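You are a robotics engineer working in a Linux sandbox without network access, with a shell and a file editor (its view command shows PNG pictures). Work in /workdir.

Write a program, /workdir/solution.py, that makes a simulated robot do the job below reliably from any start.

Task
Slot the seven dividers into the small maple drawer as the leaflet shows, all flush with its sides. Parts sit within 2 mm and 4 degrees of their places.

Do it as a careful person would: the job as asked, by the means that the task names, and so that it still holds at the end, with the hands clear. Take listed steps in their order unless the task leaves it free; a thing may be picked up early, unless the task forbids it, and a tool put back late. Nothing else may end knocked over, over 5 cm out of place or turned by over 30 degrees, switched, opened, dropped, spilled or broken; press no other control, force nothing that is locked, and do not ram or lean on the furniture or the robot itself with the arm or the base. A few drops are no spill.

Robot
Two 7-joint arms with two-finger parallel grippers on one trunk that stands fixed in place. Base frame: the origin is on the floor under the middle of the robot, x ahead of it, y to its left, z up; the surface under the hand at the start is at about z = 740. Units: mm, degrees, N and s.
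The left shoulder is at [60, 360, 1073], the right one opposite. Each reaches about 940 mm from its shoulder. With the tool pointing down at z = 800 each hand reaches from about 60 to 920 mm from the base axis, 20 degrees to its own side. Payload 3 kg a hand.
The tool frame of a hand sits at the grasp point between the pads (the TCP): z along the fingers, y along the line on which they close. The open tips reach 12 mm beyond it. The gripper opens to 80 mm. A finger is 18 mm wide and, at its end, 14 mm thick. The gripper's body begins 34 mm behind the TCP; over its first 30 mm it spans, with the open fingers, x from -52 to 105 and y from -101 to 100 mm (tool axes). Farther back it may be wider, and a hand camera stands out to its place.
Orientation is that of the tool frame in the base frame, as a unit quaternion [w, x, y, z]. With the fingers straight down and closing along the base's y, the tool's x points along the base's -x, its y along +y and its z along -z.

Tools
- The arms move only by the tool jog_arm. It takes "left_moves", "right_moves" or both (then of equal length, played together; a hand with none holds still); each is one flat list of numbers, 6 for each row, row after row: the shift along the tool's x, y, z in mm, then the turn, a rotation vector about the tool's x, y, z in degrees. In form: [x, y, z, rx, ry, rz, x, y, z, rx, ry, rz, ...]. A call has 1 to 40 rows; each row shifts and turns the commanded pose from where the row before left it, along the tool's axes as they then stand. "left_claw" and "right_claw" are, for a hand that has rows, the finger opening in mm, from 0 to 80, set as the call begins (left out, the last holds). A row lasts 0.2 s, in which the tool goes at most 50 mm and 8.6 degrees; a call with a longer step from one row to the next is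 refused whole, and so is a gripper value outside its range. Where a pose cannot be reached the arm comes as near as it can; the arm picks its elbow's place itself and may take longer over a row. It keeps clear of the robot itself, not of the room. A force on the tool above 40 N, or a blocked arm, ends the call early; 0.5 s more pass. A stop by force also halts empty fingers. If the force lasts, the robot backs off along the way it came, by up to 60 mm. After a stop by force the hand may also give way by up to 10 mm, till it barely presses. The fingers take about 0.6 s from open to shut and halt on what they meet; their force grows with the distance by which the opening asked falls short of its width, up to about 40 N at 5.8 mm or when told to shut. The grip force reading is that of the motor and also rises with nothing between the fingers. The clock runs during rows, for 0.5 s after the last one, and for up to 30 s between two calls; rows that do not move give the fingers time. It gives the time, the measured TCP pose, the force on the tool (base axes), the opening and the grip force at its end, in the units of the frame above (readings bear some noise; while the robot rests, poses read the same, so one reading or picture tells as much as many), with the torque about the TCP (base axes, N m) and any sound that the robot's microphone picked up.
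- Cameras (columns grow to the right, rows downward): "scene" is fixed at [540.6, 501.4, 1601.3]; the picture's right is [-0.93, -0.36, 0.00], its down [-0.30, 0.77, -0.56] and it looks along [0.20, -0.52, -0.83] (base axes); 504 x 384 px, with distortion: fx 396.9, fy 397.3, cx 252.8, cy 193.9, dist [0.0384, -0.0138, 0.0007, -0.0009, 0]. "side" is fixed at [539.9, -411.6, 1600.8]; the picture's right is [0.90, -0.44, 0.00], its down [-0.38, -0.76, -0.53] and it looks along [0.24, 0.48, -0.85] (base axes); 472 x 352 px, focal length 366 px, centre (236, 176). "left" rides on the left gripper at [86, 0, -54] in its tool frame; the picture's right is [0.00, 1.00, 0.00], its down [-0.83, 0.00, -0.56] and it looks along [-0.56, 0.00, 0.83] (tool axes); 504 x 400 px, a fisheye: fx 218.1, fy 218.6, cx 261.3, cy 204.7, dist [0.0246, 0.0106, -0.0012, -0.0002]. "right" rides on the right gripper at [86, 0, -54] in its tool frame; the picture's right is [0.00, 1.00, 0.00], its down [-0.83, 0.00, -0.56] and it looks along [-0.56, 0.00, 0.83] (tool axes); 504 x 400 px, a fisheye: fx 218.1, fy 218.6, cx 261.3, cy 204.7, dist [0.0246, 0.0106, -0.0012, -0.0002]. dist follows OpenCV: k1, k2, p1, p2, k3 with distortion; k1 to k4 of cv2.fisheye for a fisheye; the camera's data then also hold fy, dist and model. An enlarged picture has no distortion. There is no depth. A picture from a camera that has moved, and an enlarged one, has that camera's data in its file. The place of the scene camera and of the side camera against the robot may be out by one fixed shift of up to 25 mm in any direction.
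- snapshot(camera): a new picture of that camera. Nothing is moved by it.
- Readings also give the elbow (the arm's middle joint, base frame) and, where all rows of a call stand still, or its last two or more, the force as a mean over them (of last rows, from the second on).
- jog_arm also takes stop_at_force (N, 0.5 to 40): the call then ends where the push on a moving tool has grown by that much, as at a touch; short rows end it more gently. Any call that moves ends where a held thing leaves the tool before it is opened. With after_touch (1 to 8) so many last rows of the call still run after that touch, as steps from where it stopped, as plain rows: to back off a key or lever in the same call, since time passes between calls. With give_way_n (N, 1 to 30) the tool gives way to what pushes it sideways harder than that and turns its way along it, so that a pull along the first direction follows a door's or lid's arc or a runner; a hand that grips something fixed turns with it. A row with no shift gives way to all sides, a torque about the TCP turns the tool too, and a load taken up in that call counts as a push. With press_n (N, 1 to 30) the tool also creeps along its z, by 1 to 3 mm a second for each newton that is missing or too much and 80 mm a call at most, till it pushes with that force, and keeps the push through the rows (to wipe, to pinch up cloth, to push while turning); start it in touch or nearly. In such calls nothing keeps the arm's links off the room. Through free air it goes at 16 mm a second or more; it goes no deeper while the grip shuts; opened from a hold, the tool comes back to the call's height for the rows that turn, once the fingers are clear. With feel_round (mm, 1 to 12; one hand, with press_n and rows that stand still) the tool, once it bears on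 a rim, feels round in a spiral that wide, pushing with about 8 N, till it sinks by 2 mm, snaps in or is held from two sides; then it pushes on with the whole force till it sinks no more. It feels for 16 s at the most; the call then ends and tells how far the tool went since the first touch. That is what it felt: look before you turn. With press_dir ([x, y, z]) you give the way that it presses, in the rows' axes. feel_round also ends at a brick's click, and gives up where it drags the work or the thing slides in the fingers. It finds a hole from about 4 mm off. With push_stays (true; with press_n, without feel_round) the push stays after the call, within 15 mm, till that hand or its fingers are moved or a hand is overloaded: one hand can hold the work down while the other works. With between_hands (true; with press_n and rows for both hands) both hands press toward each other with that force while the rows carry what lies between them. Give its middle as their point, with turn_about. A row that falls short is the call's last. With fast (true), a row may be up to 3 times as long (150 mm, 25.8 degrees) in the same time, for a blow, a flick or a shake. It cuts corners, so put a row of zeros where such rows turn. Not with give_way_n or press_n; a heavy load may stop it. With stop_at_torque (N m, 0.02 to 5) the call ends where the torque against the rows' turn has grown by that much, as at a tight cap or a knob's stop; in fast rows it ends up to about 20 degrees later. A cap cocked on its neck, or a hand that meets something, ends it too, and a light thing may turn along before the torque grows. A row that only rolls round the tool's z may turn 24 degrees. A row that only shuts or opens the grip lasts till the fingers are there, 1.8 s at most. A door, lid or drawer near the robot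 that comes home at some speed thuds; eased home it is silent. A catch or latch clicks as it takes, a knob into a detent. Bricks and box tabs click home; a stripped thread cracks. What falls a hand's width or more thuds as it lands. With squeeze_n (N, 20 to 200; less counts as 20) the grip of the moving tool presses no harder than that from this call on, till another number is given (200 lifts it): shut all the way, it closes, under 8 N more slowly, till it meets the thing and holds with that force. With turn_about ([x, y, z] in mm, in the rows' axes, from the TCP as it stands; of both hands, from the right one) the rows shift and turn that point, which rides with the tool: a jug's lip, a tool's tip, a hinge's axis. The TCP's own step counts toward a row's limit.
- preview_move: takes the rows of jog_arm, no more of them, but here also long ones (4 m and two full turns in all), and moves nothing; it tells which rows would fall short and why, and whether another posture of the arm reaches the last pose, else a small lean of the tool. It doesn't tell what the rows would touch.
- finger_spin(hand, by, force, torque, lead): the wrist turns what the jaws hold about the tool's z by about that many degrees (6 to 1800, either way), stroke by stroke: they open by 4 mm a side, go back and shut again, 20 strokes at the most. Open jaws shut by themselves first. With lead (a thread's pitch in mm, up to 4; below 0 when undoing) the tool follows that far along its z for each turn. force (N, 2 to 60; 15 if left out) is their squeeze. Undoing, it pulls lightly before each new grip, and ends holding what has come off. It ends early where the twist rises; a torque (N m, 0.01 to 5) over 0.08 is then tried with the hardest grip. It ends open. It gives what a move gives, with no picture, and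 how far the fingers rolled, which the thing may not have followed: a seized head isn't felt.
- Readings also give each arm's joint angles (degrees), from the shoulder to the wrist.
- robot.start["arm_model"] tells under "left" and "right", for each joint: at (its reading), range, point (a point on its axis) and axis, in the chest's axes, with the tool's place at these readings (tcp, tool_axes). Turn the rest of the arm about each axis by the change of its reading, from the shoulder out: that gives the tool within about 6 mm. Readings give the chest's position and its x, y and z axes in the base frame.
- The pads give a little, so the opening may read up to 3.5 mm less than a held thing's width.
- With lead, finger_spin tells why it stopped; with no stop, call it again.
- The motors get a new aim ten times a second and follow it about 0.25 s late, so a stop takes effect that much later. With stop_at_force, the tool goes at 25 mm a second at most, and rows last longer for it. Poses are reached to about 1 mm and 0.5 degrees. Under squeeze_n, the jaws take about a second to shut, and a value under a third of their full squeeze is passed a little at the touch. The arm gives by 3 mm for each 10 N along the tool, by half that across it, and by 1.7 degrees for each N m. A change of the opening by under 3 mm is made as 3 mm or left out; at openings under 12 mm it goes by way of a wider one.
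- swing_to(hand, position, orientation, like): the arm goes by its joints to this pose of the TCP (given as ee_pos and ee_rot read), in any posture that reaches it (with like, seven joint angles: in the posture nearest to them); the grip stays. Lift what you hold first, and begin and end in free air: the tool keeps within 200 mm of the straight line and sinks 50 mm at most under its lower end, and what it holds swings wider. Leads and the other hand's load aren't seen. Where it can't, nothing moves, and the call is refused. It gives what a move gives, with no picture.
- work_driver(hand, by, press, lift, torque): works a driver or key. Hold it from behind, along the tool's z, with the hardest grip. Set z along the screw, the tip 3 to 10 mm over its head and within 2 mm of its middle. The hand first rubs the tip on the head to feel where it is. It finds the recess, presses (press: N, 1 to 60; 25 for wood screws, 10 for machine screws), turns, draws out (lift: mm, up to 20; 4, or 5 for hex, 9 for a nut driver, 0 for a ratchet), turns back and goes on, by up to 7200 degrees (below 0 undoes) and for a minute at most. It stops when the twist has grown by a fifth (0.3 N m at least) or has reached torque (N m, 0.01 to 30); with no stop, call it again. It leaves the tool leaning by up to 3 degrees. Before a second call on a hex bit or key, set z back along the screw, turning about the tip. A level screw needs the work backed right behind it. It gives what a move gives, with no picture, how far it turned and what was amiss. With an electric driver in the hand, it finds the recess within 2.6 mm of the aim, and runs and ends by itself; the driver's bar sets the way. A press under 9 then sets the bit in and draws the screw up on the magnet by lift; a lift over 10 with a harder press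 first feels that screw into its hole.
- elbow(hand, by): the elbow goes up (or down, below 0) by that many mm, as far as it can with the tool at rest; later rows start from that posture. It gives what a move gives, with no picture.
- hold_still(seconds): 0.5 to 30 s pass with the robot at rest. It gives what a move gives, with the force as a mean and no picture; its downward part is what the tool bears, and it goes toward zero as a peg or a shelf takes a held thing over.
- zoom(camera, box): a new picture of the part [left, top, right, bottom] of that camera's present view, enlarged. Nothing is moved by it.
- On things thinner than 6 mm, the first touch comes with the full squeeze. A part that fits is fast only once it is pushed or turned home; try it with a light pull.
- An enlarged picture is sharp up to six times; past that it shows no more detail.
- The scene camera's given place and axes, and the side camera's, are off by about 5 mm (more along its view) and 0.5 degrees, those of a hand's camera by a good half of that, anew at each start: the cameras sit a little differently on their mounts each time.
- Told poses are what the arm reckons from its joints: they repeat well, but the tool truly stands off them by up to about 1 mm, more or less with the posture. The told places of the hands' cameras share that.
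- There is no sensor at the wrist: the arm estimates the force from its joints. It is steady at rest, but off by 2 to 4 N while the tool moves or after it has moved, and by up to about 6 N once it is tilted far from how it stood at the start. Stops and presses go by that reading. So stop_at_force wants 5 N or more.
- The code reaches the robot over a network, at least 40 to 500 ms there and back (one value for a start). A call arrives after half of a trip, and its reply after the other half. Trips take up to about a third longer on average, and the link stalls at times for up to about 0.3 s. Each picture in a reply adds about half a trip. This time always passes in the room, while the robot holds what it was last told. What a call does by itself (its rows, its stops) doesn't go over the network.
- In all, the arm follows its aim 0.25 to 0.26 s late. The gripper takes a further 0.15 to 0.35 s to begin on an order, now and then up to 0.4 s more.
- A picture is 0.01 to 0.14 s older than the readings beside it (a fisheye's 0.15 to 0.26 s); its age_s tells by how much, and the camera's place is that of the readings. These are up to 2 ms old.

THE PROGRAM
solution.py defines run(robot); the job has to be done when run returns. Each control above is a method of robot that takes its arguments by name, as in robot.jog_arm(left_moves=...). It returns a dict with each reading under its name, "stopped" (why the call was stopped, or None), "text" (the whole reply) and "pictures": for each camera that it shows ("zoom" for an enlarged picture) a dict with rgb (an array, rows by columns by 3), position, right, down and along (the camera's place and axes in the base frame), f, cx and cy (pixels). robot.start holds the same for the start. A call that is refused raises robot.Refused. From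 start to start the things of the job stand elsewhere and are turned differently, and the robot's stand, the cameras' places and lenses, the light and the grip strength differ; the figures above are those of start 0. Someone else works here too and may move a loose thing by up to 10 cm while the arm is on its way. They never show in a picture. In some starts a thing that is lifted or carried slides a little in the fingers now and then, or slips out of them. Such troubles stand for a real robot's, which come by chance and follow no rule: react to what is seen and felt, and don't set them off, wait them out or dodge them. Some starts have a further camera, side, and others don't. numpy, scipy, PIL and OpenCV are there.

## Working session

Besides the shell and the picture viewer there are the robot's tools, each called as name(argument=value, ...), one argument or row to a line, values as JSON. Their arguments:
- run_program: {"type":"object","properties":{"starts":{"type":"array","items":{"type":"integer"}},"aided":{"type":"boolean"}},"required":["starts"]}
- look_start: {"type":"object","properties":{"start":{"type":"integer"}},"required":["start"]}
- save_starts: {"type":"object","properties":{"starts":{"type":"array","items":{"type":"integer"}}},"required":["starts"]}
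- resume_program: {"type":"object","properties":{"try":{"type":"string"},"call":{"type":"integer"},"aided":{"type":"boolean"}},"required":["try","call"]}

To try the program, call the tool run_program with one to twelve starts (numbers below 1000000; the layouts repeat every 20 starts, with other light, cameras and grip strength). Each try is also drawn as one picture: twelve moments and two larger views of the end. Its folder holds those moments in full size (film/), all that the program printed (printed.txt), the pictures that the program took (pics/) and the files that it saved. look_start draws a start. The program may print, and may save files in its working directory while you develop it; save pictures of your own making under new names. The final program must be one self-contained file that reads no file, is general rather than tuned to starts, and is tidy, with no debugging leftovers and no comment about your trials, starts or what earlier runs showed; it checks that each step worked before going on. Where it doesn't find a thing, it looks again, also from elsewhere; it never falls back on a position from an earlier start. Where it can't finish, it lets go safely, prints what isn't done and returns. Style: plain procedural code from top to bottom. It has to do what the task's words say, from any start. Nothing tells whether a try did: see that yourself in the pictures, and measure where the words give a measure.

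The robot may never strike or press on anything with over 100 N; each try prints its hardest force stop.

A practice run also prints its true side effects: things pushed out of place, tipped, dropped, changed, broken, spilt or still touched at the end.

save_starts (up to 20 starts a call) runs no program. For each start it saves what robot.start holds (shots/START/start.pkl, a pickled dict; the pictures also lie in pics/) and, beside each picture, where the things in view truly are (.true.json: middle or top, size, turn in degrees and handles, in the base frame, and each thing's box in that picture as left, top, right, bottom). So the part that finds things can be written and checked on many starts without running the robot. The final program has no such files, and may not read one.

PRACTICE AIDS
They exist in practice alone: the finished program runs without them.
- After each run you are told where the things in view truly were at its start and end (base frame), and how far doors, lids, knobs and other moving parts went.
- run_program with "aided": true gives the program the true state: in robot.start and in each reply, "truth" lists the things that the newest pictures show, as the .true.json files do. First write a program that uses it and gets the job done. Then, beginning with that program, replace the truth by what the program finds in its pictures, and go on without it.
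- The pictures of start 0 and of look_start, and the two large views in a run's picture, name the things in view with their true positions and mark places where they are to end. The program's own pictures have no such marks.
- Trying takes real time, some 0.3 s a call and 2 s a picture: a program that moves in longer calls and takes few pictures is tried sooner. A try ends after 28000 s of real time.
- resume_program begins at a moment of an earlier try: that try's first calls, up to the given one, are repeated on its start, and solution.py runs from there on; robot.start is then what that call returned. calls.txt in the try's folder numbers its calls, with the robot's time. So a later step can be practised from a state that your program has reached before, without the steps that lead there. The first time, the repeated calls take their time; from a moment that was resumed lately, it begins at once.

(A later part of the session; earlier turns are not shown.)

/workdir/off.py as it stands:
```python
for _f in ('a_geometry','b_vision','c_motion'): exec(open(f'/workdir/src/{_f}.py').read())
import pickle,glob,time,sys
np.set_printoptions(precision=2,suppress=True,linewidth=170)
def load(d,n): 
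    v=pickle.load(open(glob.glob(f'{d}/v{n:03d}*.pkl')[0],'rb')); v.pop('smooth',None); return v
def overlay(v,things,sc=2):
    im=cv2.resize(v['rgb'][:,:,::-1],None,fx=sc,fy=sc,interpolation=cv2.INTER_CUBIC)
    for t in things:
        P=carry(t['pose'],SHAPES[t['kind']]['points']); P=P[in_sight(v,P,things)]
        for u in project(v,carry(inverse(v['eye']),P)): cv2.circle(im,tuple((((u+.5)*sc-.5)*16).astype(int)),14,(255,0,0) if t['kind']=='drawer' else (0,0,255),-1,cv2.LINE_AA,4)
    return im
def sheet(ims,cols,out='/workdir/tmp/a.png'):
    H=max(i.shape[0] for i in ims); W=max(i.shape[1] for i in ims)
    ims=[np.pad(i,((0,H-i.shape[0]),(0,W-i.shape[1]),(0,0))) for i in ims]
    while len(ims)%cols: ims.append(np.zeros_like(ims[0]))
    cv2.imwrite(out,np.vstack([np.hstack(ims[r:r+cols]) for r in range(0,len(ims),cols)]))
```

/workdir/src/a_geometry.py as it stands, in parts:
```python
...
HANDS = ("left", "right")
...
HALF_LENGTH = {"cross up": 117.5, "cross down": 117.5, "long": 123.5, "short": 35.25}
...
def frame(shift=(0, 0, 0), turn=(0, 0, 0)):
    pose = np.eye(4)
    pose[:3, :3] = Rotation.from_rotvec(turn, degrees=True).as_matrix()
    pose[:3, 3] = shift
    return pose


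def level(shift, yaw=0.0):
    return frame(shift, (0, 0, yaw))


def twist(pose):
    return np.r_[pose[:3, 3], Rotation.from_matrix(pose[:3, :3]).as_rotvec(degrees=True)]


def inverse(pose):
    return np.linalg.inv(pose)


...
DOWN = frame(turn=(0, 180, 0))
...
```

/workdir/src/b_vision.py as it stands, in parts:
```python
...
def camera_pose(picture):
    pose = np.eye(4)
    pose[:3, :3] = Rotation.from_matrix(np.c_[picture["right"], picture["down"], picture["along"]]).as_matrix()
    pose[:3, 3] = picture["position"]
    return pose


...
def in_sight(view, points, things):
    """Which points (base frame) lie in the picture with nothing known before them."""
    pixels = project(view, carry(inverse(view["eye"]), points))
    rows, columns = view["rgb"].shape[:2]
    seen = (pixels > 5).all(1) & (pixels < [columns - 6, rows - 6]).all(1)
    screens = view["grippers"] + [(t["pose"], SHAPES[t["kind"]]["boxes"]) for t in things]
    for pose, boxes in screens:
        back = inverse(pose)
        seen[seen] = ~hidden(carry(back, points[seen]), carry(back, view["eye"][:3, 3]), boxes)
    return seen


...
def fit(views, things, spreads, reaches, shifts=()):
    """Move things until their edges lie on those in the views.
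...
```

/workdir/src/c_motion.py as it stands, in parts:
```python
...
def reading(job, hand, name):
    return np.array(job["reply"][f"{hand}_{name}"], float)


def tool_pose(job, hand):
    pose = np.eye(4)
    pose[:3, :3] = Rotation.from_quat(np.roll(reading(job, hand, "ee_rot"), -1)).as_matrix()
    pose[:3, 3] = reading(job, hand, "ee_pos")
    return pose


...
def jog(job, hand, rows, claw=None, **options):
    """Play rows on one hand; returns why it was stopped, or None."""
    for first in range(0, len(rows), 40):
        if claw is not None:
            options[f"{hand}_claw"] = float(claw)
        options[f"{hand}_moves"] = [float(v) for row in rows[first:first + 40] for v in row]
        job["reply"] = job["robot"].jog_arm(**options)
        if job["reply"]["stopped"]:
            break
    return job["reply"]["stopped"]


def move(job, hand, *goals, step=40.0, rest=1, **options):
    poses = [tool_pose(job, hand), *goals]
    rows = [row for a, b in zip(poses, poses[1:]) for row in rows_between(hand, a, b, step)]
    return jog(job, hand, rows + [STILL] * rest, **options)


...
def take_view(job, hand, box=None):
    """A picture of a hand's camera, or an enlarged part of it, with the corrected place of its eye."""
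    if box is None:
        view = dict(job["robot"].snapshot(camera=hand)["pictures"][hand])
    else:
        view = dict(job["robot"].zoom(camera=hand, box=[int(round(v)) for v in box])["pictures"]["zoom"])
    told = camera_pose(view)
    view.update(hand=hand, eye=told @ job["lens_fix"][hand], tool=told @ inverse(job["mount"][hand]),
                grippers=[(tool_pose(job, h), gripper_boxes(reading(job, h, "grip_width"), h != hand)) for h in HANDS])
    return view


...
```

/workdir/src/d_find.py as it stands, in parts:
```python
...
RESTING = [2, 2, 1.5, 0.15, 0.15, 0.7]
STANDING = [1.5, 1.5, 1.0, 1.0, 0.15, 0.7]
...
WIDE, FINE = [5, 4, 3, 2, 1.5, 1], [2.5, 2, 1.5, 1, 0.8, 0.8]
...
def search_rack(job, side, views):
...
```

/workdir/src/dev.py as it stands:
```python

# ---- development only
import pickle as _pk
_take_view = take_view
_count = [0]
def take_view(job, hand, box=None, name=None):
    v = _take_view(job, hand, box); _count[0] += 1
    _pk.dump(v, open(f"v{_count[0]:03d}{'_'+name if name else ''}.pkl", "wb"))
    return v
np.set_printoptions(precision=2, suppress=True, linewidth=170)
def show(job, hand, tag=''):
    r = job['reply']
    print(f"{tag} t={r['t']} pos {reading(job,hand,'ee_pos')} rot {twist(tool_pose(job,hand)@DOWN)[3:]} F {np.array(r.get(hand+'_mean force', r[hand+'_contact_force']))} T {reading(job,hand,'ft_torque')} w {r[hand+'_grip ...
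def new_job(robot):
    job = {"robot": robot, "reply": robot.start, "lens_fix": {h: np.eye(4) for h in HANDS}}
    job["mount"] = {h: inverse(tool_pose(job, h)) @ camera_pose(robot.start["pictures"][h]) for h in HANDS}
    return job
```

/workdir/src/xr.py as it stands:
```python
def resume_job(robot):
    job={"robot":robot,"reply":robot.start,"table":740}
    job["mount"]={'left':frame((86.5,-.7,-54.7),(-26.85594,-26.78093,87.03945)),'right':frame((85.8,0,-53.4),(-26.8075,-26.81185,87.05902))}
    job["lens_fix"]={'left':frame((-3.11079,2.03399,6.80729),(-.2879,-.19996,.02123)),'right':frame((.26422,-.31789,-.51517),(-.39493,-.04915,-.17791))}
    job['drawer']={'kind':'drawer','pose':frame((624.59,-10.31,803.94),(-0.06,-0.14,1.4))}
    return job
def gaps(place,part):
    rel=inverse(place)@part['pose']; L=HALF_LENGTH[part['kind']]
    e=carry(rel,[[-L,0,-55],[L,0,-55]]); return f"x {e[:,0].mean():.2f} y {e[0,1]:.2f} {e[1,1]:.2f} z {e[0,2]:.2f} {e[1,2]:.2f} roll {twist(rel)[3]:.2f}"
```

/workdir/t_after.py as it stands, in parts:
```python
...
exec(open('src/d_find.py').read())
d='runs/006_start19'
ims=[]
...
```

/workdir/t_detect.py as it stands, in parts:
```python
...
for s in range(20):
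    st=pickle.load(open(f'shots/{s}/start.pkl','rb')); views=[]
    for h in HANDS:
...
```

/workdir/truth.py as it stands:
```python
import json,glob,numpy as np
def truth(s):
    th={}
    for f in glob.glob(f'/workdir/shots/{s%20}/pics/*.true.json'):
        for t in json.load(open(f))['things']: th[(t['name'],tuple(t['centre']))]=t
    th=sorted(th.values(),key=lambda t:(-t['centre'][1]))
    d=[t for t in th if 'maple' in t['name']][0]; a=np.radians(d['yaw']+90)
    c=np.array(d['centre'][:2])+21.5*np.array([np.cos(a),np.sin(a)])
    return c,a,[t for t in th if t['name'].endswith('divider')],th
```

resume_program(
  try="006_start19",
  call=33,
)

```text
start 19: the program ran to its end; ended at 167 s after 51 calls; force stops 0; side effects: div cross1 is still touched; picture: runs/008_start19/film.png
truly, at the start (base frame, mm): small maple drawer middle [603.0, -11.0, 782.0], turned -89.0 degrees; cross divider middle [571.0, 201.0, 773.0], turned -7.0 degrees; long divider middle [578.0, 256.0, 773.0], turned -7.0 degrees; long divider middle [595.0, -265.0, 773.0], turned 0.0 degrees; cross divider middle [595.0, -210.0, 773.0], turned 0.0 degrees; short divider middle [525.0, 318.0, 773.0], turned -7.0 degrees; short divider middle [535.0, -320.0, 773.0], turned 0.0 degrees; short divider middle [655.0, -320.0, 773.0], turned 0.0 degrees; left divider board middle [578.0, 256.0, 751.0], turned -97.0 degrees; right divider board middle [595.0, -265.0, 751.0], turned -90.0 degrees; drawer leaflet middle [873.0, 0.0, 873.0], turned -90.0 degrees
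truly, at the end (base frame, mm): small maple drawer middle [602.0, -7.0, 782.0], turned -88.0 degrees; cross divider middle [674.0, -5.0, 824.0], turned -88.0 degrees; long divider middle [578.0, 256.0, 773.0], turned -7.0 degrees; long divider middle [595.0, -265.0, 773.0], turned 0.0 degrees; cross divider middle [595.0, -210.0, 773.0], turned 0.0 degrees; short divider middle [535.0, -320.0, 773.0], turned 0.0 degrees; short divider middle [655.0, -320.0, 773.0], turned 0.0 degrees; drawer leaflet middle [873.0, 0.0, 873.0], turned -90.0 degrees; right divider board middle [595.0, -265.0, 751.0], turned -90.0 degrees; left divider board middle [578.0, 256.0, 751.0], turned -97.0 degrees
02 roll 0.03 | F [ 1.36 -1.54  0.  ] T [0.12 0.18 0.04] | dr [623.51  -9.27 803.92   1.49] None
try4     t=121.3 inhand [-0.33 -0.5   5.7   0.02  5.25 -0.12] m 0.97 | x 1.62 y 2.59 1.76 z 2.55 2.03 roll 6.04 | F [-1.8   0.04 -1.6 ] T [-0.04 -0.09  0.09] | dr [623.47  -9.31 804.03   1.39] None
in4      t=126.7 inhand [-0.47 -0.49  5.68  0.02  2.23 -0.2 ] m 0.95 | x 3.88 y -0.11 -0.93 z -14.05 -0.08 roll -0.04 | F [-2.19  0.36  0.1 ] T [-0.21 -0.44  0.02] | dr [623.26  -9.02 803.9    1.49] None
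try5     t=129.2 inhand [-0.5  -0.5   5.67  0.04  1.35 -0.26] m 0.95 | x 2.67 y 1.97 1.65 z 1.63 3.50 roll 5.73 | F [ 0.09 -0.2  -0.4 ] T [-0.08  0.07  0.03] | dr [623.17  -9.16 803.87   1.56] None
in5      t=134.6 inhand [-0.02 -0.48  5.69  0.04  4.49 -0.02] m 0.92 | x -1.27 y 0.02 0.11 z -0.83 -14.67 roll -0.10 | F [ 5.7  -0.07  1.5 ] T [-0.13  0.31  0.14] | dr [623.45  -7.99 803.9    1.75] None
try6     t=137.1 inhand [ 0.22 -0.5   5.68  0.03  4.66 -0.13] m 0.98 | x 1.41 y 2.40 2.10 z 2.92 2.86 roll 6.14 | F [-0.06 -1.8  -0.6 ] T [0.16 0.05 0.08] | dr [623.28  -8.01 803.7    1.77] None
in6      t=142.5 inhand [ 0.7  -0.47  5.67  0.03  7.14 -0.14] m 0.96 | x -0.25 y 0.72 0.20 z -1.90 -13.15 roll -0.13 | F [ 3.32 -2.5   3.11] T [-0.11  0.17  0.14] | dr [623.8   -7.58 803.99   1.87] None
try7     t=145.0 inhand [ 0.57 -0.47  5.7   0.03  7.48 -0.27] m 1.00 | x 0.31 y 3.45 2.54 z 2.90 1.55 roll 6.19 | F [-1.08  0.63 -1.2 ] T [-0.15 -0.09  0.03] | dr [623.78  -7.32 804.04   1.89] None
in7      t=150.5 inhand [ 0.45 -0.51  5.72  0.03  4.5  -0.26] m 0.96 | x 4.82 y 0.09 -0.74 z -15.20 -0.10 roll 0.27 | F [-1.19  0.44  0.7 ] T [-0.23 -0.21  0.06] | dr [623.7   -7.17 803.81   1.87] None
try8     t=152.9 inhand [ 0.26 -0.52  5.76  0.05  3.71 -0.31] m 0.96 | x 2.17 y 2.02 2.13 z 1.50 3.03 roll 5.72 | F [-1.31 -0.36 -1.8 ] T [-0.11 -0.09  0.07] | dr [623.64  -7.11 803.96   1.96] None
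in8      t=158.4 inhand [ 0.71 -0.52  5.75  0.05  6.66 -0.08] m 0.97 | x -2.23 y -2.10 -0.18 z -0.67 -13.66 roll 0.24 | F [-0.41 -0.39 -0.5 ] T [-0.11  0.04  0.23] | dr [623.39  -7.08 804.02   1.98] None
try9     t=160.8 inhand [ 0.73 -0.49  5.75  0.06  6.96  0.02] m 0.97 | x 1.40 y 2.35 1.47 z 2.95 2.39 roll 5.80 | F [-0.13 -0.8  -1.9 ] T [-0.06  0.09  0.12] | dr [623.53  -6.9  803.76   1.92] None
in9      t=166.2 inhand [ 0.82 -0.52  5.76  0.06  9.32  0.11] m 0.94 | x -1.02 y -1.10 0.00 z -1.38 -12.50 roll 0.03 | F [ 4.56 -1.25  1.8 ] T [-0.05  0.16  0.09] | dr [623.4   -6.49 803.69   1.96] None
```

```bash
cd /workdir; cut -c1-260 runs/008_start19/printed.txt | head -18
```

```text
hover    t=74.6 inhand [-0.77 -0.4   5.71  0.   -0.27 -0.09] m 0.94 | x 0.08 y 0.05 0.86 z 0.75 1.88 roll -0.08 | F [ 1.09 -0.13 -2.  ] T [-0.08  0.19  0.03] | dr [624.79 -10.11 803.94   1.42] None
try0     t=78.1 inhand [-0.88 -0.48  5.69  0.01 -0.27 -0.08] m 0.94 | x 2.05 y 1.79 1.55 z 2.38 3.39 roll 5.92 | F [-0.19  0.5  -0.6 ] T [-0.13  0.03 -0.1 ] | dr [624.77 -10.24 804.04   1.37] None
in0      t=83.6 inhand [-0.48 -0.47  5.74  0.01  2.46 -0.06] m 0.92 | x -1.07 y -0.67 -0.07 z -1.01 -14.29 roll -0.08 | F [ 2.9  -0.07  0.7 ] T [-0.05  0.12  0.06] | dr [624.3  -10.24 804.04   1.38] None
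try1     t=86.0 inhand [-0.34 -0.51  5.74  0.    2.52 -0.08] m 0.99 | x 0.03 y 2.63 2.83 z 2.33 3.04 roll 5.74 | F [-1.6   0.24 -1.4 ] T [-0.12 -0.13 -0.04] | dr [624.69 -10.06 803.85   1.36] None
in1      t=91.5 inhand [-0.33 -0.49  5.74 -0.    2.43 -0.14] m 0.95 | x 0.86 y 0.59 0.10 z -8.33 -6.52 roll 0.12 | F [ 0.83 -2.92 -1.29] T [-0.06  0.    0.07] | dr [623.69 -10.01 803.95   1.38] None
half     t=94.3 inhand [-0.32 -0.46  5.75 -0.01  2.37 -0.14] m 0.94 | x 0.24 y 0.79 0.26 z -27.25 -27.95 roll 0.32 | F [ 0.41  0.39 -1.8 ] T [-0.09  0.03  0.13] | dr [623.6   -9.7  803.98   1.37] None
deep     t=97.5 inhand [-0.56 -0.43  5.74  0.    2.37 -0.08] m 0.96 | x 0.05 y 0.18 0.12 z -51.72 -51.52 roll -0.12 | F [ 0.62  1.08 -1.9 ] T [-0.2   0.07  0.09] | dr [623.74  -9.63 803.92   1.35] None
floor    t=99.9 inhand [-0.64 -0.46  5.72  0.    2.37 -0.1 ] m 0.94 | x 0.19 y 0.19 0.08 z -55.46 -55.05 roll -0.10 | F [-1.01 -0.47  3.3 ] T [-0.14 -0.03  0.06] | dr [623.64  -9.52 804.08   1.36] None
back     t=103.2 inhand [-0.41 -0.52  5.74 -0.    2.15 -0.14] m 0.95 | x 0.15 y -0.03 -0.58 z -10.88 -9.21 roll -0.05 | F [ 1.4  -0.04 -2.8 ] T [ 0.21 -0.16  0.02] | dr [623.7   -9.53 804.19   1.44] None
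try2     t=105.6 inhand [-0.62 -0.51  5.72  0.01  1.78 -0.09] m 0.95 | x 2.13 y 1.21 2.71 z 3.14 3.36 roll 6.14 | F [-0.5   0.01 -1.9 ] T [-0.18 -0.05 -0.05] | dr [623.64  -9.59 803.8    1.44] None
in2      t=111.0 inhand [-0.56 -0.51  5.71  0.01  1.65 -0.15] m 0.91 | x 0.74 y 0.76 0.12 z -8.62 -8.12 roll -0.12 | F [ 1.72 -2.95 -1.49] T [-0.12 -0.05  0.04] | dr [623.61  -9.81 804.05   1.46] None
try3     t=113.5 inhand [-0.61 -0.51  5.7   0.01  1.56 -0.14] m 0.95 | x 2.15 y 2.43 2.29 z 2.78 3.77 roll 6.18 | F [-0.49  0.31 -0.7 ] T [-0.09  0.02 -0.  ] | dr [623.55  -9.58 803.89   1.4 ] None
in3      t=118.8 inhand [-0.35 -0.51  5.71  0.02  4.87 -0.05] m 0.94 | x -3.65 y -0.92 -0.52 z -0.17 -15.02 roll 0.03 | F [ 1.36 -1.54  0.  ] T [0.12 0.18 0.04] | dr [623.51  -9.27 803.92   1.49] None
try4     t=121.3 inhand [-0.33 -0.5   5.7   0.02  5.25 -0.12] m 0.97 | x 1.62 y 2.59 1.76 z 2.55 2.03 roll 6.04 | F [-1.8   0.04 -1.6 ] T [-0.04 -0.09  0.09] | dr [623.47  -9.31 804.03   1.39] None
in4      t=126.7 inhand [-0.47 -0.49  5.68  0.02  2.23 -0.2 ] m 0.95 | x 3.88 y -0.11 -0.93 z -14.05 -0.08 roll -0.04 | F [-2.19  0.36  0.1 ] T [-0.21 -0.44  0.02] | dr [623.26  -9.02 803.9    1.49] None
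try5     t=129.2 inhand [-0.5  -0.5   5.67  0.04  1.35 -0.26] m 0.95 | x 2.67 y 1.97 1.65 z 1.63 3.50 roll 5.73 | F [ 0.09 -0.2  -0.4 ] T [-0.08  0.07  0.03] | dr [623.17  -9.16 803.87   1.56] None
in5      t=134.6 inhand [-0.02 -0.48  5.69  0.04  4.49 -0.02] m 0.92 | x -1.27 y 0.02 0.11 z -0.83 -14.67 roll -0.10 | F [ 5.7  -0.07  1.5 ] T [-0.13  0.31  0.14] | dr [623.45  -7.99 803.9    1.75] None
try6     t=137.1 inhand [ 0.22 -0.5   5.68  0.03  4.66 -0.13] m 0.98 | x 1.41 y 2.40 2.10 z 2.92 2.86 roll 6.14 | F [-0.06 -1.8  -0.6 ] T [0.16 0.05 0.08] | dr [623.28  -8.01 803.7    1.77] None
```

```bash
cd /workdir; python - <<'E'
s=open('src/c_motion.py').read()
s=s.replace('''        job["reply"] = job["robot"].jog_arm(**options)
        if job["reply"]["stopped"]:
            break
''','''        job["reply"] = job["robot"].jog_arm(**options)
        if job["reply"]["stopped"]:
            job["aim"][hand] = tool_pose(job, hand)
            break
        for row in rows[first:first + 40]:
            job["aim"][hand] = job["aim"][hand] @ frame(row[:3], row[3:])
''')
s=s.replace('''    poses = [tool_pose(job, hand), *goals]
''','''    poses = [job["aim"][hand], *goals]
''')
open('src/c_motion.py','w').write(s)
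s=open('src/xr.py').read()
s=s.replace("    return job\n","    job['aim']={h:tool_pose(job,h) for h in HANDS}\n    return job\n")
open('src/xr.py','w').write(s)
s=open('src/dev.py').read()
s=s.replace("    return job\n","    job['aim']={h:tool_pose(job,h) for h in HANDS}\n    return job\n")
open('src/dev.py','w').write(s)
E
cat > src/x5.py <<'E'
def look(job,h,part,seat,tag,free=False):
    v=take_view(job,h,name=tag); V=[v]
    part['pose']=v['tool']@DOWN@part['inhand']
    fit(V,[job['drawer'],part],[RESTING],WIDE[2:])
    tries=[]
    for p in (-3,-1.5,0,1.5,3):
        t={'kind':part['kind'],'pose':v['tool']@DOWN@frame(turn=(0,p,0))@part['inhand']}
        fit(V,[t],[[.3,.3,.08,.02,2,.2]],FINE); tries.append(t)
    best=max(tries,key=lambda t:t['match']); part.update(best)
    part['inhand']=inverse(v['tool']@DOWN)@part['pose']; place=job['drawer']['pose']@seat
    r=job['reply']; R=place[:3,:3].T; err=twist(inverse(job['aim'][h])@v['tool'])
    print(f"{tag:8s} t={r['t']} in {twist(part['inhand'])[[0,2,4]]} m {part['match']:.2f} | {gaps(place,part)} | F {R@reading(job,h,'contact_force')} T {R@reading(job,h,'ft_torque')} | err {err} | dr {twist(job['drawer']['pose'])[[0,1,5]]} {r['stopped']}")
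    if free: job['aim'][h]=job['aim'][h]@frame(err[:3]*free,err[3:]*free)
    return place
def path(job,h,part,place,spots,**o):
    L=HALF_LENGTH[part['kind']]
    poses=[job['aim'][h]]+[place@level((x-L,ya,za),np.degrees((yb-ya)/2/L))@frame(turn=(0,np.degrees((za-zb)/2/L),0))@frame((L,0,55))@inverse(part['inhand'])@DOWN for x,ya,yb,za,zb in spots]
    return jog(job,h,[twist(inverse(a)@b).tolist() for a,b in zip(poses,poses[1:])],**o)
def run(robot):
    job=resume_job(robot); h='left'; seat=level((51,0,0),-90)
    part={'kind':'cross up','inhand':frame((-0.68,-0.46,5.7),(0,-.25,-.1))}
    place=look(job,h,part,seat,'hover')
    for z,g in ((12,.5),(5,.33),(12,.25)):
        path(job,h,part,place,[(0,0,0,z,z)]*3); place=look(job,h,part,seat,'free',g)
    W=np.array([1,2,3,3,2,1,0,-1,-2,-3,-3,-2,-1,0,1,0])/3
    for k,(ex,ea,eb) in enumerate([(0,0,0),(0,0,0),(.4,.8,.8),(-.4,-.8,-.8),(.4,-.8,.8),(-.4,.8,-.8),(0,1.3,1.3),(0,-1.3,-1.3)]):
        path(job,h,part,place,[(0,0,0,6,6),(0,0,0,10,14),(1.5,0,0,6,14),(1.5,0,0,3,11),(1.5,0,0,3,11)])
        place=look(job,h,part,seat,f'try{k}',.2)
        S=[(1.5,0,0,z,z+8) for z in (1,-.5,-1.6)]+[(1.5,2.4*w,2.4*w,z,z+8) for w,z in zip(W,np.linspace(-1.7,-2.6,len(W)))]+[(1,0,0,z,z+8) for z in (-4,-5,-5,-5)]
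        path(job,h,part,place,[(x+ex,a+ea,b+ea,za,zb) for x,a,b,za,zb in S])
        place=look(job,h,part,seat,f' A{k}')
        S=[(-.5,0,0,-5.5,z) for z in (3,1,-.5,-1.8)]+[(-.5,0,2.6*w,-5.5,z) for w,z in zip(W,np.linspace(-1.9,-2.8,len(W)))]+[(0,0,0,-6,z) for z in (-4.5,-6,-6,-6)]
        path(job,h,part,place,[(x+ex,a,b+eb,za,zb) for x,a,b,za,zb in S])
        place=look(job,h,part,seat,f' B{k}')
E
cat src/a_geometry.py src/b_vision.py src/c_motion.py src/d_find.py src/dev.py src/xr.py src/x5.py > solution.py
```

```text
(no output)
```

resume_program(
  try="006_start19",
  call=33,
)

```text
start 19: the program ran to its end; ended at 193 s after 55 calls; force stops 0; side effects: div cross1 is still touched; picture: runs/009_start19/film.png
truly, at the start (base frame, mm): small maple drawer middle [603.0, -11.0, 782.0], turned -89.0 degrees; cross divider middle [571.0, 201.0, 773.0], turned -7.0 degrees; long divider middle [578.0, 256.0, 773.0], turned -7.0 degrees; long divider middle [595.0, -265.0, 773.0], turned 0.0 degrees; cross divider middle [595.0, -210.0, 773.0], turned 0.0 degrees; short divider middle [525.0, 318.0, 773.0], turned -7.0 degrees; short divider middle [535.0, -320.0, 773.0], turned 0.0 degrees; short divider middle [655.0, -320.0, 773.0], turned 0.0 degrees; left divider board middle [578.0, 256.0, 751.0], turned -97.0 degrees; right divider board middle [595.0, -265.0, 751.0], turned -90.0 degrees; drawer leaflet middle [873.0, 0.0, 873.0], turned -90.0 degrees
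truly, at the end (base frame, mm): small maple drawer middle [603.0, -8.0, 782.0], turned -88.0 degrees; cross divider middle [675.0, -5.0, 823.0], turned -88.0 degrees; long divider middle [578.0, 256.0, 773.0], turned -7.0 degrees; long divider middle [595.0, -265.0, 773.0], turned 0.0 degrees; cross divider middle [595.0, -210.0, 773.0], turned 0.0 degrees; short divider middle [535.0, -320.0, 773.0], turned 0.0 degrees; short divider middle [655.0, -320.0, 773.0], turned 0.0 degrees; drawer leaflet middle [873.0, 0.0, 873.0], turned -90.0 degrees; right divider board middle [595.0, -265.0, 751.0], turned -90.0 degrees; left divider board middle [578.0, 256.0, 751.0], turned -97.0 degrees
l -0.00 | F [ 1.17 -0.94 -0.8 ] T [ 0.02  0.07 -0.01] | err [ 0.6   0.2   1.06  0.04 -0.39  0.04] | dr [624.53  -8.82   1.72] None
 A4      t=144.4 in [-0.87  5.7   1.19] m 0.90 | x 1.16 y -0.30 -1.30 z -7.06 1.47 roll 0.01 | F [ 0.88 -0.73 -0.9 ] T [ 0.11  0.08 -0.01] | err [ 0.41 -0.01  1.74 -0.04 -0.34  0.14] | dr [624.57  -8.65   1.74] None
 B4      t=150.4 in [-0.99  5.7   0.59] m 0.92 | x 0.92 y 0.01 0.28 z -9.10 -4.90 roll 0.07 | F [ 0.63 -2.32 -1.59] T [-0.11  0.04 -0.16] | err [ 0.44 -0.36  1.07 -0.08 -0.41 -0.05] | dr [624.52  -8.55   1.75] None
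try5     t=152.6 in [-0.99  5.69  0.5 ] m 0.97 | x 0.92 y -0.17 0.67 z 1.09 10.40 roll -0.17 | F [-1.12 -0.67 -1.4 ] T [-0.04 -0.13  0.04] | err [ 0.69  0.6   1.27  0.19 -0.23 -0.04] | dr [624.73  -8.69   1.74] None
 A5      t=158.4 in [-1.1   5.65  0.47] m 0.91 | x 0.20 y 0.62 0.64 z -6.49 1.92 roll 0.14 | F [-0.62 -0.58 -1.3 ] T [-0.04 -0.06  0.23] | err [ 0.45 -0.39  1.22 -0.13 -0.08  0.16] | dr [624.57  -8.62   1.73] None
 B5      t=164.5 in [-1.16  5.61  0.02] m 0.88 | x 0.20 y 0.41 -0.33 z -8.93 -6.25 roll 0.23 | F [ 0.29 -0.21 -0.9 ] T [-0.12  0.1   0.08] | err [ 0.4   0.16  1.53 -0.23 -0.19 -0.09] | dr [624.49  -8.3    1.88] None
try6     t=166.7 in [-1.14  5.58  0.06] m 0.90 | x 1.42 y -0.34 0.29 z 1.64 10.54 roll 0.16 | F [-0.23 -0.9  -1.  ] T [-0.05  0.07  0.09] | err [ 0.61 -0.28  0.82 -0.14 -0.29 -0.13] | dr [624.35  -7.95   1.85] None
 A6      t=172.6 in [-1.15  5.54  0.17] m 0.88 | x 1.12 y 0.63 0.83 z -7.39 1.22 roll -0.04 | F [-0.92 -0.47 -0.5 ] T [-0.1  -0.04  0.12] | err [-0.17 -0.5   1.93  0.01 -0.21  0.01] | dr [624.42  -8.09   1.87] None
 B6      t=178.6 in [-1.18  5.52 -0.34] m 0.87 | x 0.65 y 0.60 0.44 z -9.05 -5.67 roll 0.14 | F [-1.93 -0.74  0.  ] T [-0.21 -0.17 -0.13] | err [ 0.27 -0.54  1.5  -0.1  -0.32  0.08] | dr [624.18  -7.94   1.9 ] None
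try7     t=180.9 in [-0.93  5.57 -0.02] m 0.91 | x 1.39 y -0.57 -0.61 z 2.29 9.48 roll -0.05 | F [-1.22 -0.46 -1.3 ] T [ 0.01 -0.07  0.06] | err [ 0.19 -0.05  1.05  0.04 -0.12  0.01] | dr [624.64  -7.85   1.89] None
 A7      t=186.7 in [-1.14  5.53 -0.08] m 0.88 | x 0.32 y -0.22 -1.05 z -7.46 1.89 roll 0.19 | F [ 0.42  0.58 -1.2 ] T [0.02 0.03 0.02] | err [ 0.63  0.33  1.68 -0.21 -0.26  0.14] | dr [624.48  -7.98   1.9 ] None
 B7      t=192.9 in [-1.23  5.5  -0.57] m 0.90 | x -0.01 y -0.26 -0.66 z -9.38 -5.86 roll 0.11 | F [ 0.52  0.48 -1.3 ] T [ 0.03 -0.07  0.09] | err [ 1.07  0.3   1.69 -0.09 -0.38 -0.06] | dr [624.62  -7.63   1.92] None
```

```bash
cd /workdir; cut -c1-260 runs/009_start19/printed.txt | head -17
```

```text
hover    t=74.6 in [-0.74  5.7  -0.23] m 0.90 | x 0.04 y 0.06 0.95 z 0.73 1.94 roll -0.09 | F [ 1.1  -0.13 -2.  ] T [-0.08  0.19  0.03] | err [-0.55  0.49 -0.15  0.05  0.14 -0.09] | dr [624.66 -10.11   1.38] None
free     t=76.5 in [-0.8   5.71 -0.21] m 0.85 | x 0.42 y -0.28 0.62 z 12.88 12.21 roll -0.32 | F [ 0.21  0.39 -0.1 ] T [-0.11  0.1  -0.06] | err [-0.66  0.28 -0.57  0.29  0.15 -0.22] | dr [624.5  -10.14   1.36] None
free     t=78.3 in [-0.87  5.71 -0.21] m 0.84 | x 0.18 y -0.27 0.52 z 5.23 4.51 roll -0.31 | F [-0.49  0.31 -0.4 ] T [-0.09 -0.04  0.  ] | err [-0.26  0.47  0.15  0.31  0.16 -0.23] | dr [624.58 -10.04   1.39] None
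free     t=80.1 in [-0.89  5.7  -0.18] m 0.88 | x 0.70 y 0.69 -0.47 z 11.17 12.13 roll -0.08 | F [-0.47  1.21  0.6 ] T [-0.2  -0.05 -0.07] | err [-0.59  0.33  0.46  0.11 -0.27  0.32] | dr [624.74 -10.1    1.37] None
try0     t=82.3 in [-0.84  5.73 -0.18] m 0.84 | x 1.14 y 0.66 -0.52 z 3.41 10.17 roll 0.05 | F [ 0.21  0.39 -0.4 ] T [-0.17 -0.04  0.06] | err [-0.12  0.03  0.05 -0.07  0.34  0.3 ] | dr [624.77 -10.25   1.36] None
 A0      t=88.1 in [-0.88  5.71  0.13] m 0.89 | x 1.66 y 0.59 0.15 z -4.82 2.27 roll 0.18 | F [ 0.   0.1 -0.1] T [-0.19 -0.03  0.1 ] | err [-0.78  0.33  0.65 -0.18 -0.07  0.09] | dr [624.86 -10.06   1.38] None
 B0      t=94.1 in [-0.86  5.71  0.17] m 0.90 | x 0.80 y 0.64 0.14 z -6.64 -6.32 roll 0.14 | F [-1.11 -0.37 -0.8 ] T [-0.12 -0.14  0.12] | err [-0.32  0.21  0.16 -0.13 -0.16  0.05] | dr [624.77  -9.77   1.47] None
try1     t=96.3 in [-0.75  5.72  0.08] m 0.91 | x 1.92 y 0.70 -0.04 z 3.12 10.63 roll 0.11 | F [0.01 0.5  0.5 ] T [-0.11 -0.05  0.05] | err [-0.2   0.09  0.28 -0.1   0.23  0.2 ] | dr [624.61  -9.5    1.46] None
 A1      t=102.1 in [-0.8   5.71  0.5 ] m 0.88 | x 0.57 y 0.45 -0.06 z -5.64 1.64 roll 0.25 | F [-0.39  0.4  -2.5 ] T [-0.01 -0.04  0.02] | err [ 0.02  0.01  0.65 -0.25 -0.25  0.1 ] | dr [624.69  -9.62   1.46] None
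 B1      t=108.2 in [-0.79  5.71  0.54] m 0.86 | x 0.50 y 0.55 0.05 z -6.88 -6.74 roll 0.07 | F [-0.61 -0.39 -2.1 ] T [-0.14 -0.07  0.1 ] | err [-0.07  0.39  1.02 -0.08 -0.06  0.04] | dr [624.81  -9.36   1.61] None
try2     t=110.4 in [-0.85  5.69  0.52] m 0.90 | x 1.73 y 0.08 -0.80 z 1.76 10.94 roll 0.12 | F [-1.21 -0.47 -0.7 ] T [-0.01 -0.09 -0.03] | err [-0.2  -0.28  0.51 -0.1  -0.3   0.22] | dr [625.01  -9.52   1.63] None
 A2      t=116.3 in [-0.83  5.68  1.24] m 0.93 | x 1.40 y 0.53 0.56 z -4.91 0.73 roll 0.06 | F [ 0.48 -0.71 -0.1 ] T [-0.04  0.01  0.04] | err [-0.16 -0.44  1.3  -0.07 -0.14 -0.04] | dr [624.8   -9.12   1.61] None
 B2      t=122.3 in [-0.9   5.66  0.91] m 0.90 | x 0.96 y 0.73 0.36 z -8.43 -5.92 roll 0.23 | F [-0.63 -0.89 -0.9 ] T [-0.07 -0.07  0.  ] | err [ 0.03 -0.21  0.91 -0.26 -0.25  0.09] | dr [624.74  -9.03   1.64] None
try3     t=124.5 in [-0.85  5.68  0.95] m 0.93 | x 1.08 y 0.18 0.02 z 1.49 10.26 roll 0.22 | F [-0.21 -0.3  -0.8 ] T [-0.12 -0.04  0.05] | err [ 0.28  0.15  1.13 -0.18 -0.23  0.07] | dr [624.96  -9.34   1.61] None
 A3      t=130.3 in [-1.01  5.65  1.12] m 0.91 | x 0.57 y -0.28 -1.10 z -6.78 1.96 roll 0.08 | F [0.31 0.39 0.1 ] T [ 0.06  0.05 -0.08] | err [ 0.25  0.06  1.45 -0.08 -0.36  0.13] | dr [624.98  -9.12   1.63] None
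 B3      t=136.4 in [-0.87  5.67  0.89] m 0.92 | x 0.50 y -0.06 -0.11 z -9.11 -5.86 roll 0.01 | F [ 0.55 -1.72 -1.3 ] T [ 0.15 -0.    0.04] | err [ 0.48 -0.09  1.41 -0.02 -0.57 -0.18] | dr [624.51  -8.73   1.73] None
try4     t=138.6 in [-0.73  5.7   1.  ] m 0.90 | x 1.15 y 0.18 0.13 z 1.47 10.67 roll -0.00 | F [ 1.17 -0.94 -0.8 ] T [ 0.02  0.07 -0.01] | err [ 0.6   0.2   1.06  0.04 -0.39  0.04] | dr [624.53  -8.82   1.72] None
```

```bash
cd /workdir; python - <<'E'
from off import *
from truth import truth
for n in (1,2,3,4,5,11,13,14,22,24,6,7,8,9,10,17,37):
    v=load('runs/006_start19',n); tp=v['grippers'][HANDS.index(v['hand'])][0]
    print(n,v['hand'],twist(inverse(tp)@camera_pose(v)))
for s in range(20):
    st=pickle.load(open(f'shots/{s}/start.pkl','rb')); c,a,dv,th=truth(s)
    job={'reply':st}
    print(s,c,round(np.degrees(a)),[ (t['name'][:6],t['centre'][:2],t['yaw'],t['size'][:2]) for t in th if 'board' in t['name']], th[0]['foot_top_z'], twist(inverse(tool_pose(job,'left'))@camera_pose(st['pictures']['left']))[:3], [t['centre'][:2] for t in th if 'leaf' in t['name']])
E
```

```text
1 left [ 86.5   -0.5  -55.1  -26.86 -26.81  87.03]
2 left [ 85.8   -0.16 -55.   -26.84 -26.74  87.06]
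3 left [ 86.55  -0.51 -55.03 -26.82 -26.75  87.08]
4 left [ 85.92  -0.5  -55.07 -26.8  -26.85  86.96]
5 left [ 86.59   0.   -54.95 -26.78 -26.77  87.15]
11 left [ 86.67  -0.68 -54.82 -26.85 -26.77  87.05]
13 left [ 86.44  -0.7  -54.67 -26.86 -26.72  87.1 ]
14 left [ 85.22  -0.49 -54.96 -26.72 -26.71  87.07]
22 left [ 85.54  -0.22 -54.92 -26.82 -26.76  87.1 ]
24 left [ 86.64  -0.37 -55.18 -26.88 -26.71  87.05]
6 right [ 85.8    0.1  -53.3  -26.86 -26.82  87.06]
7 right [ 86.3    0.06 -53.5  -26.84 -26.82  87.12]
8 right [ 85.54   0.2  -53.65 -26.81 -26.92  87.1 ]
9 right [ 85.83  -0.41 -53.4  -26.79 -26.76  87.03]
10 right [ 86.63   0.33 -53.49 -26.83 -26.75  87.02]
17 right [ 86.13  -0.08 -53.52 -26.77 -26.76  87.05]
37 right [ 85.7    0.11 -53.7  -26.84 -26.76  87.11]
0 [821.49  38.75] 2 [('left d', [788.0, 300.0], -94.0, [165.0, 275.0]), ('right ', [795.0, -213.0], -92.0, [165.0, 275.0])] [746.0, 801.0] [ 85.6  -0.2 -54.9] []
1 [608.5  -71.38] -1 [('left d', [578.0, 211.0], -100.0, [165.0, 275.0]), ('right ', [595.0, -315.0], -90.0, [165.0, 275.0])] [746.0, 801.0] [ 86.1   0.6 -55. ] []
2 [702.5 -29. ] 0 [('left d', [695.0, 215.0], -90.0, [165.0, 275.0]), ('right ', [685.0, -288.0], -92.0, [165.0, 275.0])] [746.0, 801.0] [ 87.    -0.09 -54.9 ] []
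3 [755.5   66.62] -1 [('left d', [743.0, 316.0], -91.0, [165.0, 275.0])] [746.0, 801.0] [ 86.8   -0.57 -54.9 ] []
4 [612.45 138.5 ] 4 [('left d', [590.0, 424.0], -84.0, [165.0, 275.0]), ('right ', [595.0, -123.0], -95.0, [165.0, 275.0])] [746.0, 801.0] [ 85.31   0.2  -55.23] []
5 [719.47  52.13] 3 [('left d', [694.0, 314.0], -91.0, [165.0, 275.0]), ('right ', [688.0, -209.0], -93.0, [165.0, 275.0])] [746.0, 801.0] [ 85.3   -0.07 -55.1 ] []
6 [758.45  87.5 ] -4 [('left d', [727.0, 373.0], -89.0, [165.0, 275.0]), ('right ', [745.0, -165.0], -90.0, [165.0, 275.0])] [746.0, 801.0] [ 86.1    0.63 -55.  ] []
7 [702.45 164.5 ] -4 [('left d', [695.0, 415.0], -90.0, [165.0, 275.0]), ('right ', [696.0, -115.0], -93.0, [165.0, 275.0])] [746.0, 801.0] [ 86.8  -0.3 -54.7] []
8 [752.13 -62.47] -87 [('left d', [795.0, 215.0], -90.0, [165.0, 275.0]), ('right ', [781.0, -307.0], -90.0, [165.0, 275.0])] [746.0, 801.0] [ 86.1   0.6 -55.1] []
9 [709.29  42.01] -8 [('left d', [693.0, 319.0], -90.0, [165.0, 275.0]), ('right ', [693.0, -220.0], -88.0, [165.0, 275.0])] [746.0, 801.0] [ 86.9  -0.1 -55.3] []
10 [778.5  58. ] 0 [('left d', [733.0, 309.0], -86.0, [165.0, 275.0]), ('right ', [725.0, -187.0], -90.0, [165.0, 275.0])] [746.0, 801.0] [ 87.    0.2 -54.9] []
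11 [711.47  33.13] 3 [('left d', [677.0, 289.0], -89.0, [165.0, 275.0]), ('right ', [695.0, -215.0], -90.0, [165.0, 275.0])] [746.0, 801.0] [ 85.5  -0.5 -55.4] []
12 [667.55  83.5 ] 184 [('left d', [691.0, 370.0], -84.0, [165.0, 275.0]), ('right ', [695.0, -165.0], -90.0, [165.0, 275.0])] [746.0, 801.0] [ 86.11  -0.7  -55.03] []
13 [663.5  118.62] -1 [('left d', [630.0, 374.0], -90.0, [165.0, 275.0]), ('right ', [633.0, -156.0], -92.0, [165.0, 275.0])] [746.0, 801.0] [ 86.1   0.4 -55.1] []
14 [815.45  34.5 ] 4 [('left d', [792.0, 310.0], -90.0, [165.0, 275.0]), ('right ', [795.0, -215.0], -90.0, [165.0, 275.0])] [746.0, 801.0] [ 86.79   0.6  -54.97] []
15 [612.49  98.25] -2 [('left d', [585.0, 366.0], -94.0, [165.0, 275.0]), ('right ', [590.0, -163.0], -90.0, [165.0, 275.0])] [746.0, 801.0] [ 86.4   0.9 -55.4] []
16 [604.38 148.25] 6 [('left d', [595.0, 415.0], -90.0, [165.0, 275.0]), ('right ', [592.0, -111.0], -90.0, [165.0, 275.0])] [746.0, 801.0] [ 86.6   0.4 -54.9] [[873.0, 107.0]]
17 [760.45  85.5 ] -4 [('left d', [725.0, 344.0], -92.0, [165.0, 275.0]), ('right ', [745.0, -165.0], -90.0, [165.0, 275.0])] [746.0, 801.0] [ 85.8  -0.7 -54.9] []
18 [626.5  115.38] 1 [('left d', [595.0, 365.0], -90.0, [165.0, 275.0]), ('right ', [579.0, -160.0], -87.0, [165.0, 275.0])] [746.0, 801.0] [ 85.8   0.8 -55.3] [[873.0, 100.0]]
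19 [624.5  -10.62] 1 [('left d', [578.0, 256.0], -97.0, [165.0, 275.0]), ('right ', [595.0, -265.0], -90.0, [165.0, 275.0])] [746.0, 801.0] [ 86.5  -0.7 -54.7] [[873.0, 0.0]]
```

```bash
cd /workdir; cat > t_board.py <<'E'
from off import *
exec(open('src/d_find.py').read())
d='runs/006_start19'; ims=[]
job={'drawer':{'kind':'drawer','pose':level((624.5,-10.2,803.8),1.35)}}
for n,side in ((1,'left'),(6,'right')):
    v=load(d,n); t=time.time(); r=search_rack(job,side,[v]); print(time.time()-t); ims.append(overlay(v,r+[job['drawer']],1.8))
    w=load(d,11 if side=='left' else 37); fit([w],r+[job['drawer']],[STANDING]*len(r),WIDE); print([(round(t['match'],2),t['seen']) for t in r]); ims.append(overlay(w,r,1.8))
sheet(ims,2)
E
python t_board.py
```

```text
left [('board', array([572.22, 259.94, 801.44,  -6.49]), np.float64(0.4)), ('cross up', array([566.18, 205.18, 800.97,  -6.67]), np.float64(0.8)), ('long', array([571.08, 260.86, 801.74,  -6.73]), np.float64(0.78)), ('short', array([517.8 , 319.89, 800.73,  -5.96]), np.float64(0.1))]
0.5423340797424316
[(np.float64(0.43), 99), (np.float64(0.63), 161), (np.float64(0.26), 125), (np.float64(0.61), 46)]
right [('board', array([ 594.12, -264.93,  800.28,   -0.02]), np.float64(0.74)), ('cross down', array([ 593.94, -209.64,  800.43,    0.04]), np.float64(0.86)), ('long', array([ 594.49, -264.59,  800.43,   -0.06]), np.float64(0.82)), ('short', array([ 534.51, -319.44,  800.44,   -0.07]), np.float64(0.94)), ('short', array([ 653.56, -319.12,  800.4 ,   -0.18]), np.float64(0.84))]
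0.547173261642456
[(np.float64(0.3), 103), (np.float64(0.27), 113), (np.float64(0.48), 120), (np.float64(0.66), 50), (np.float64(0.27), 22)]
```

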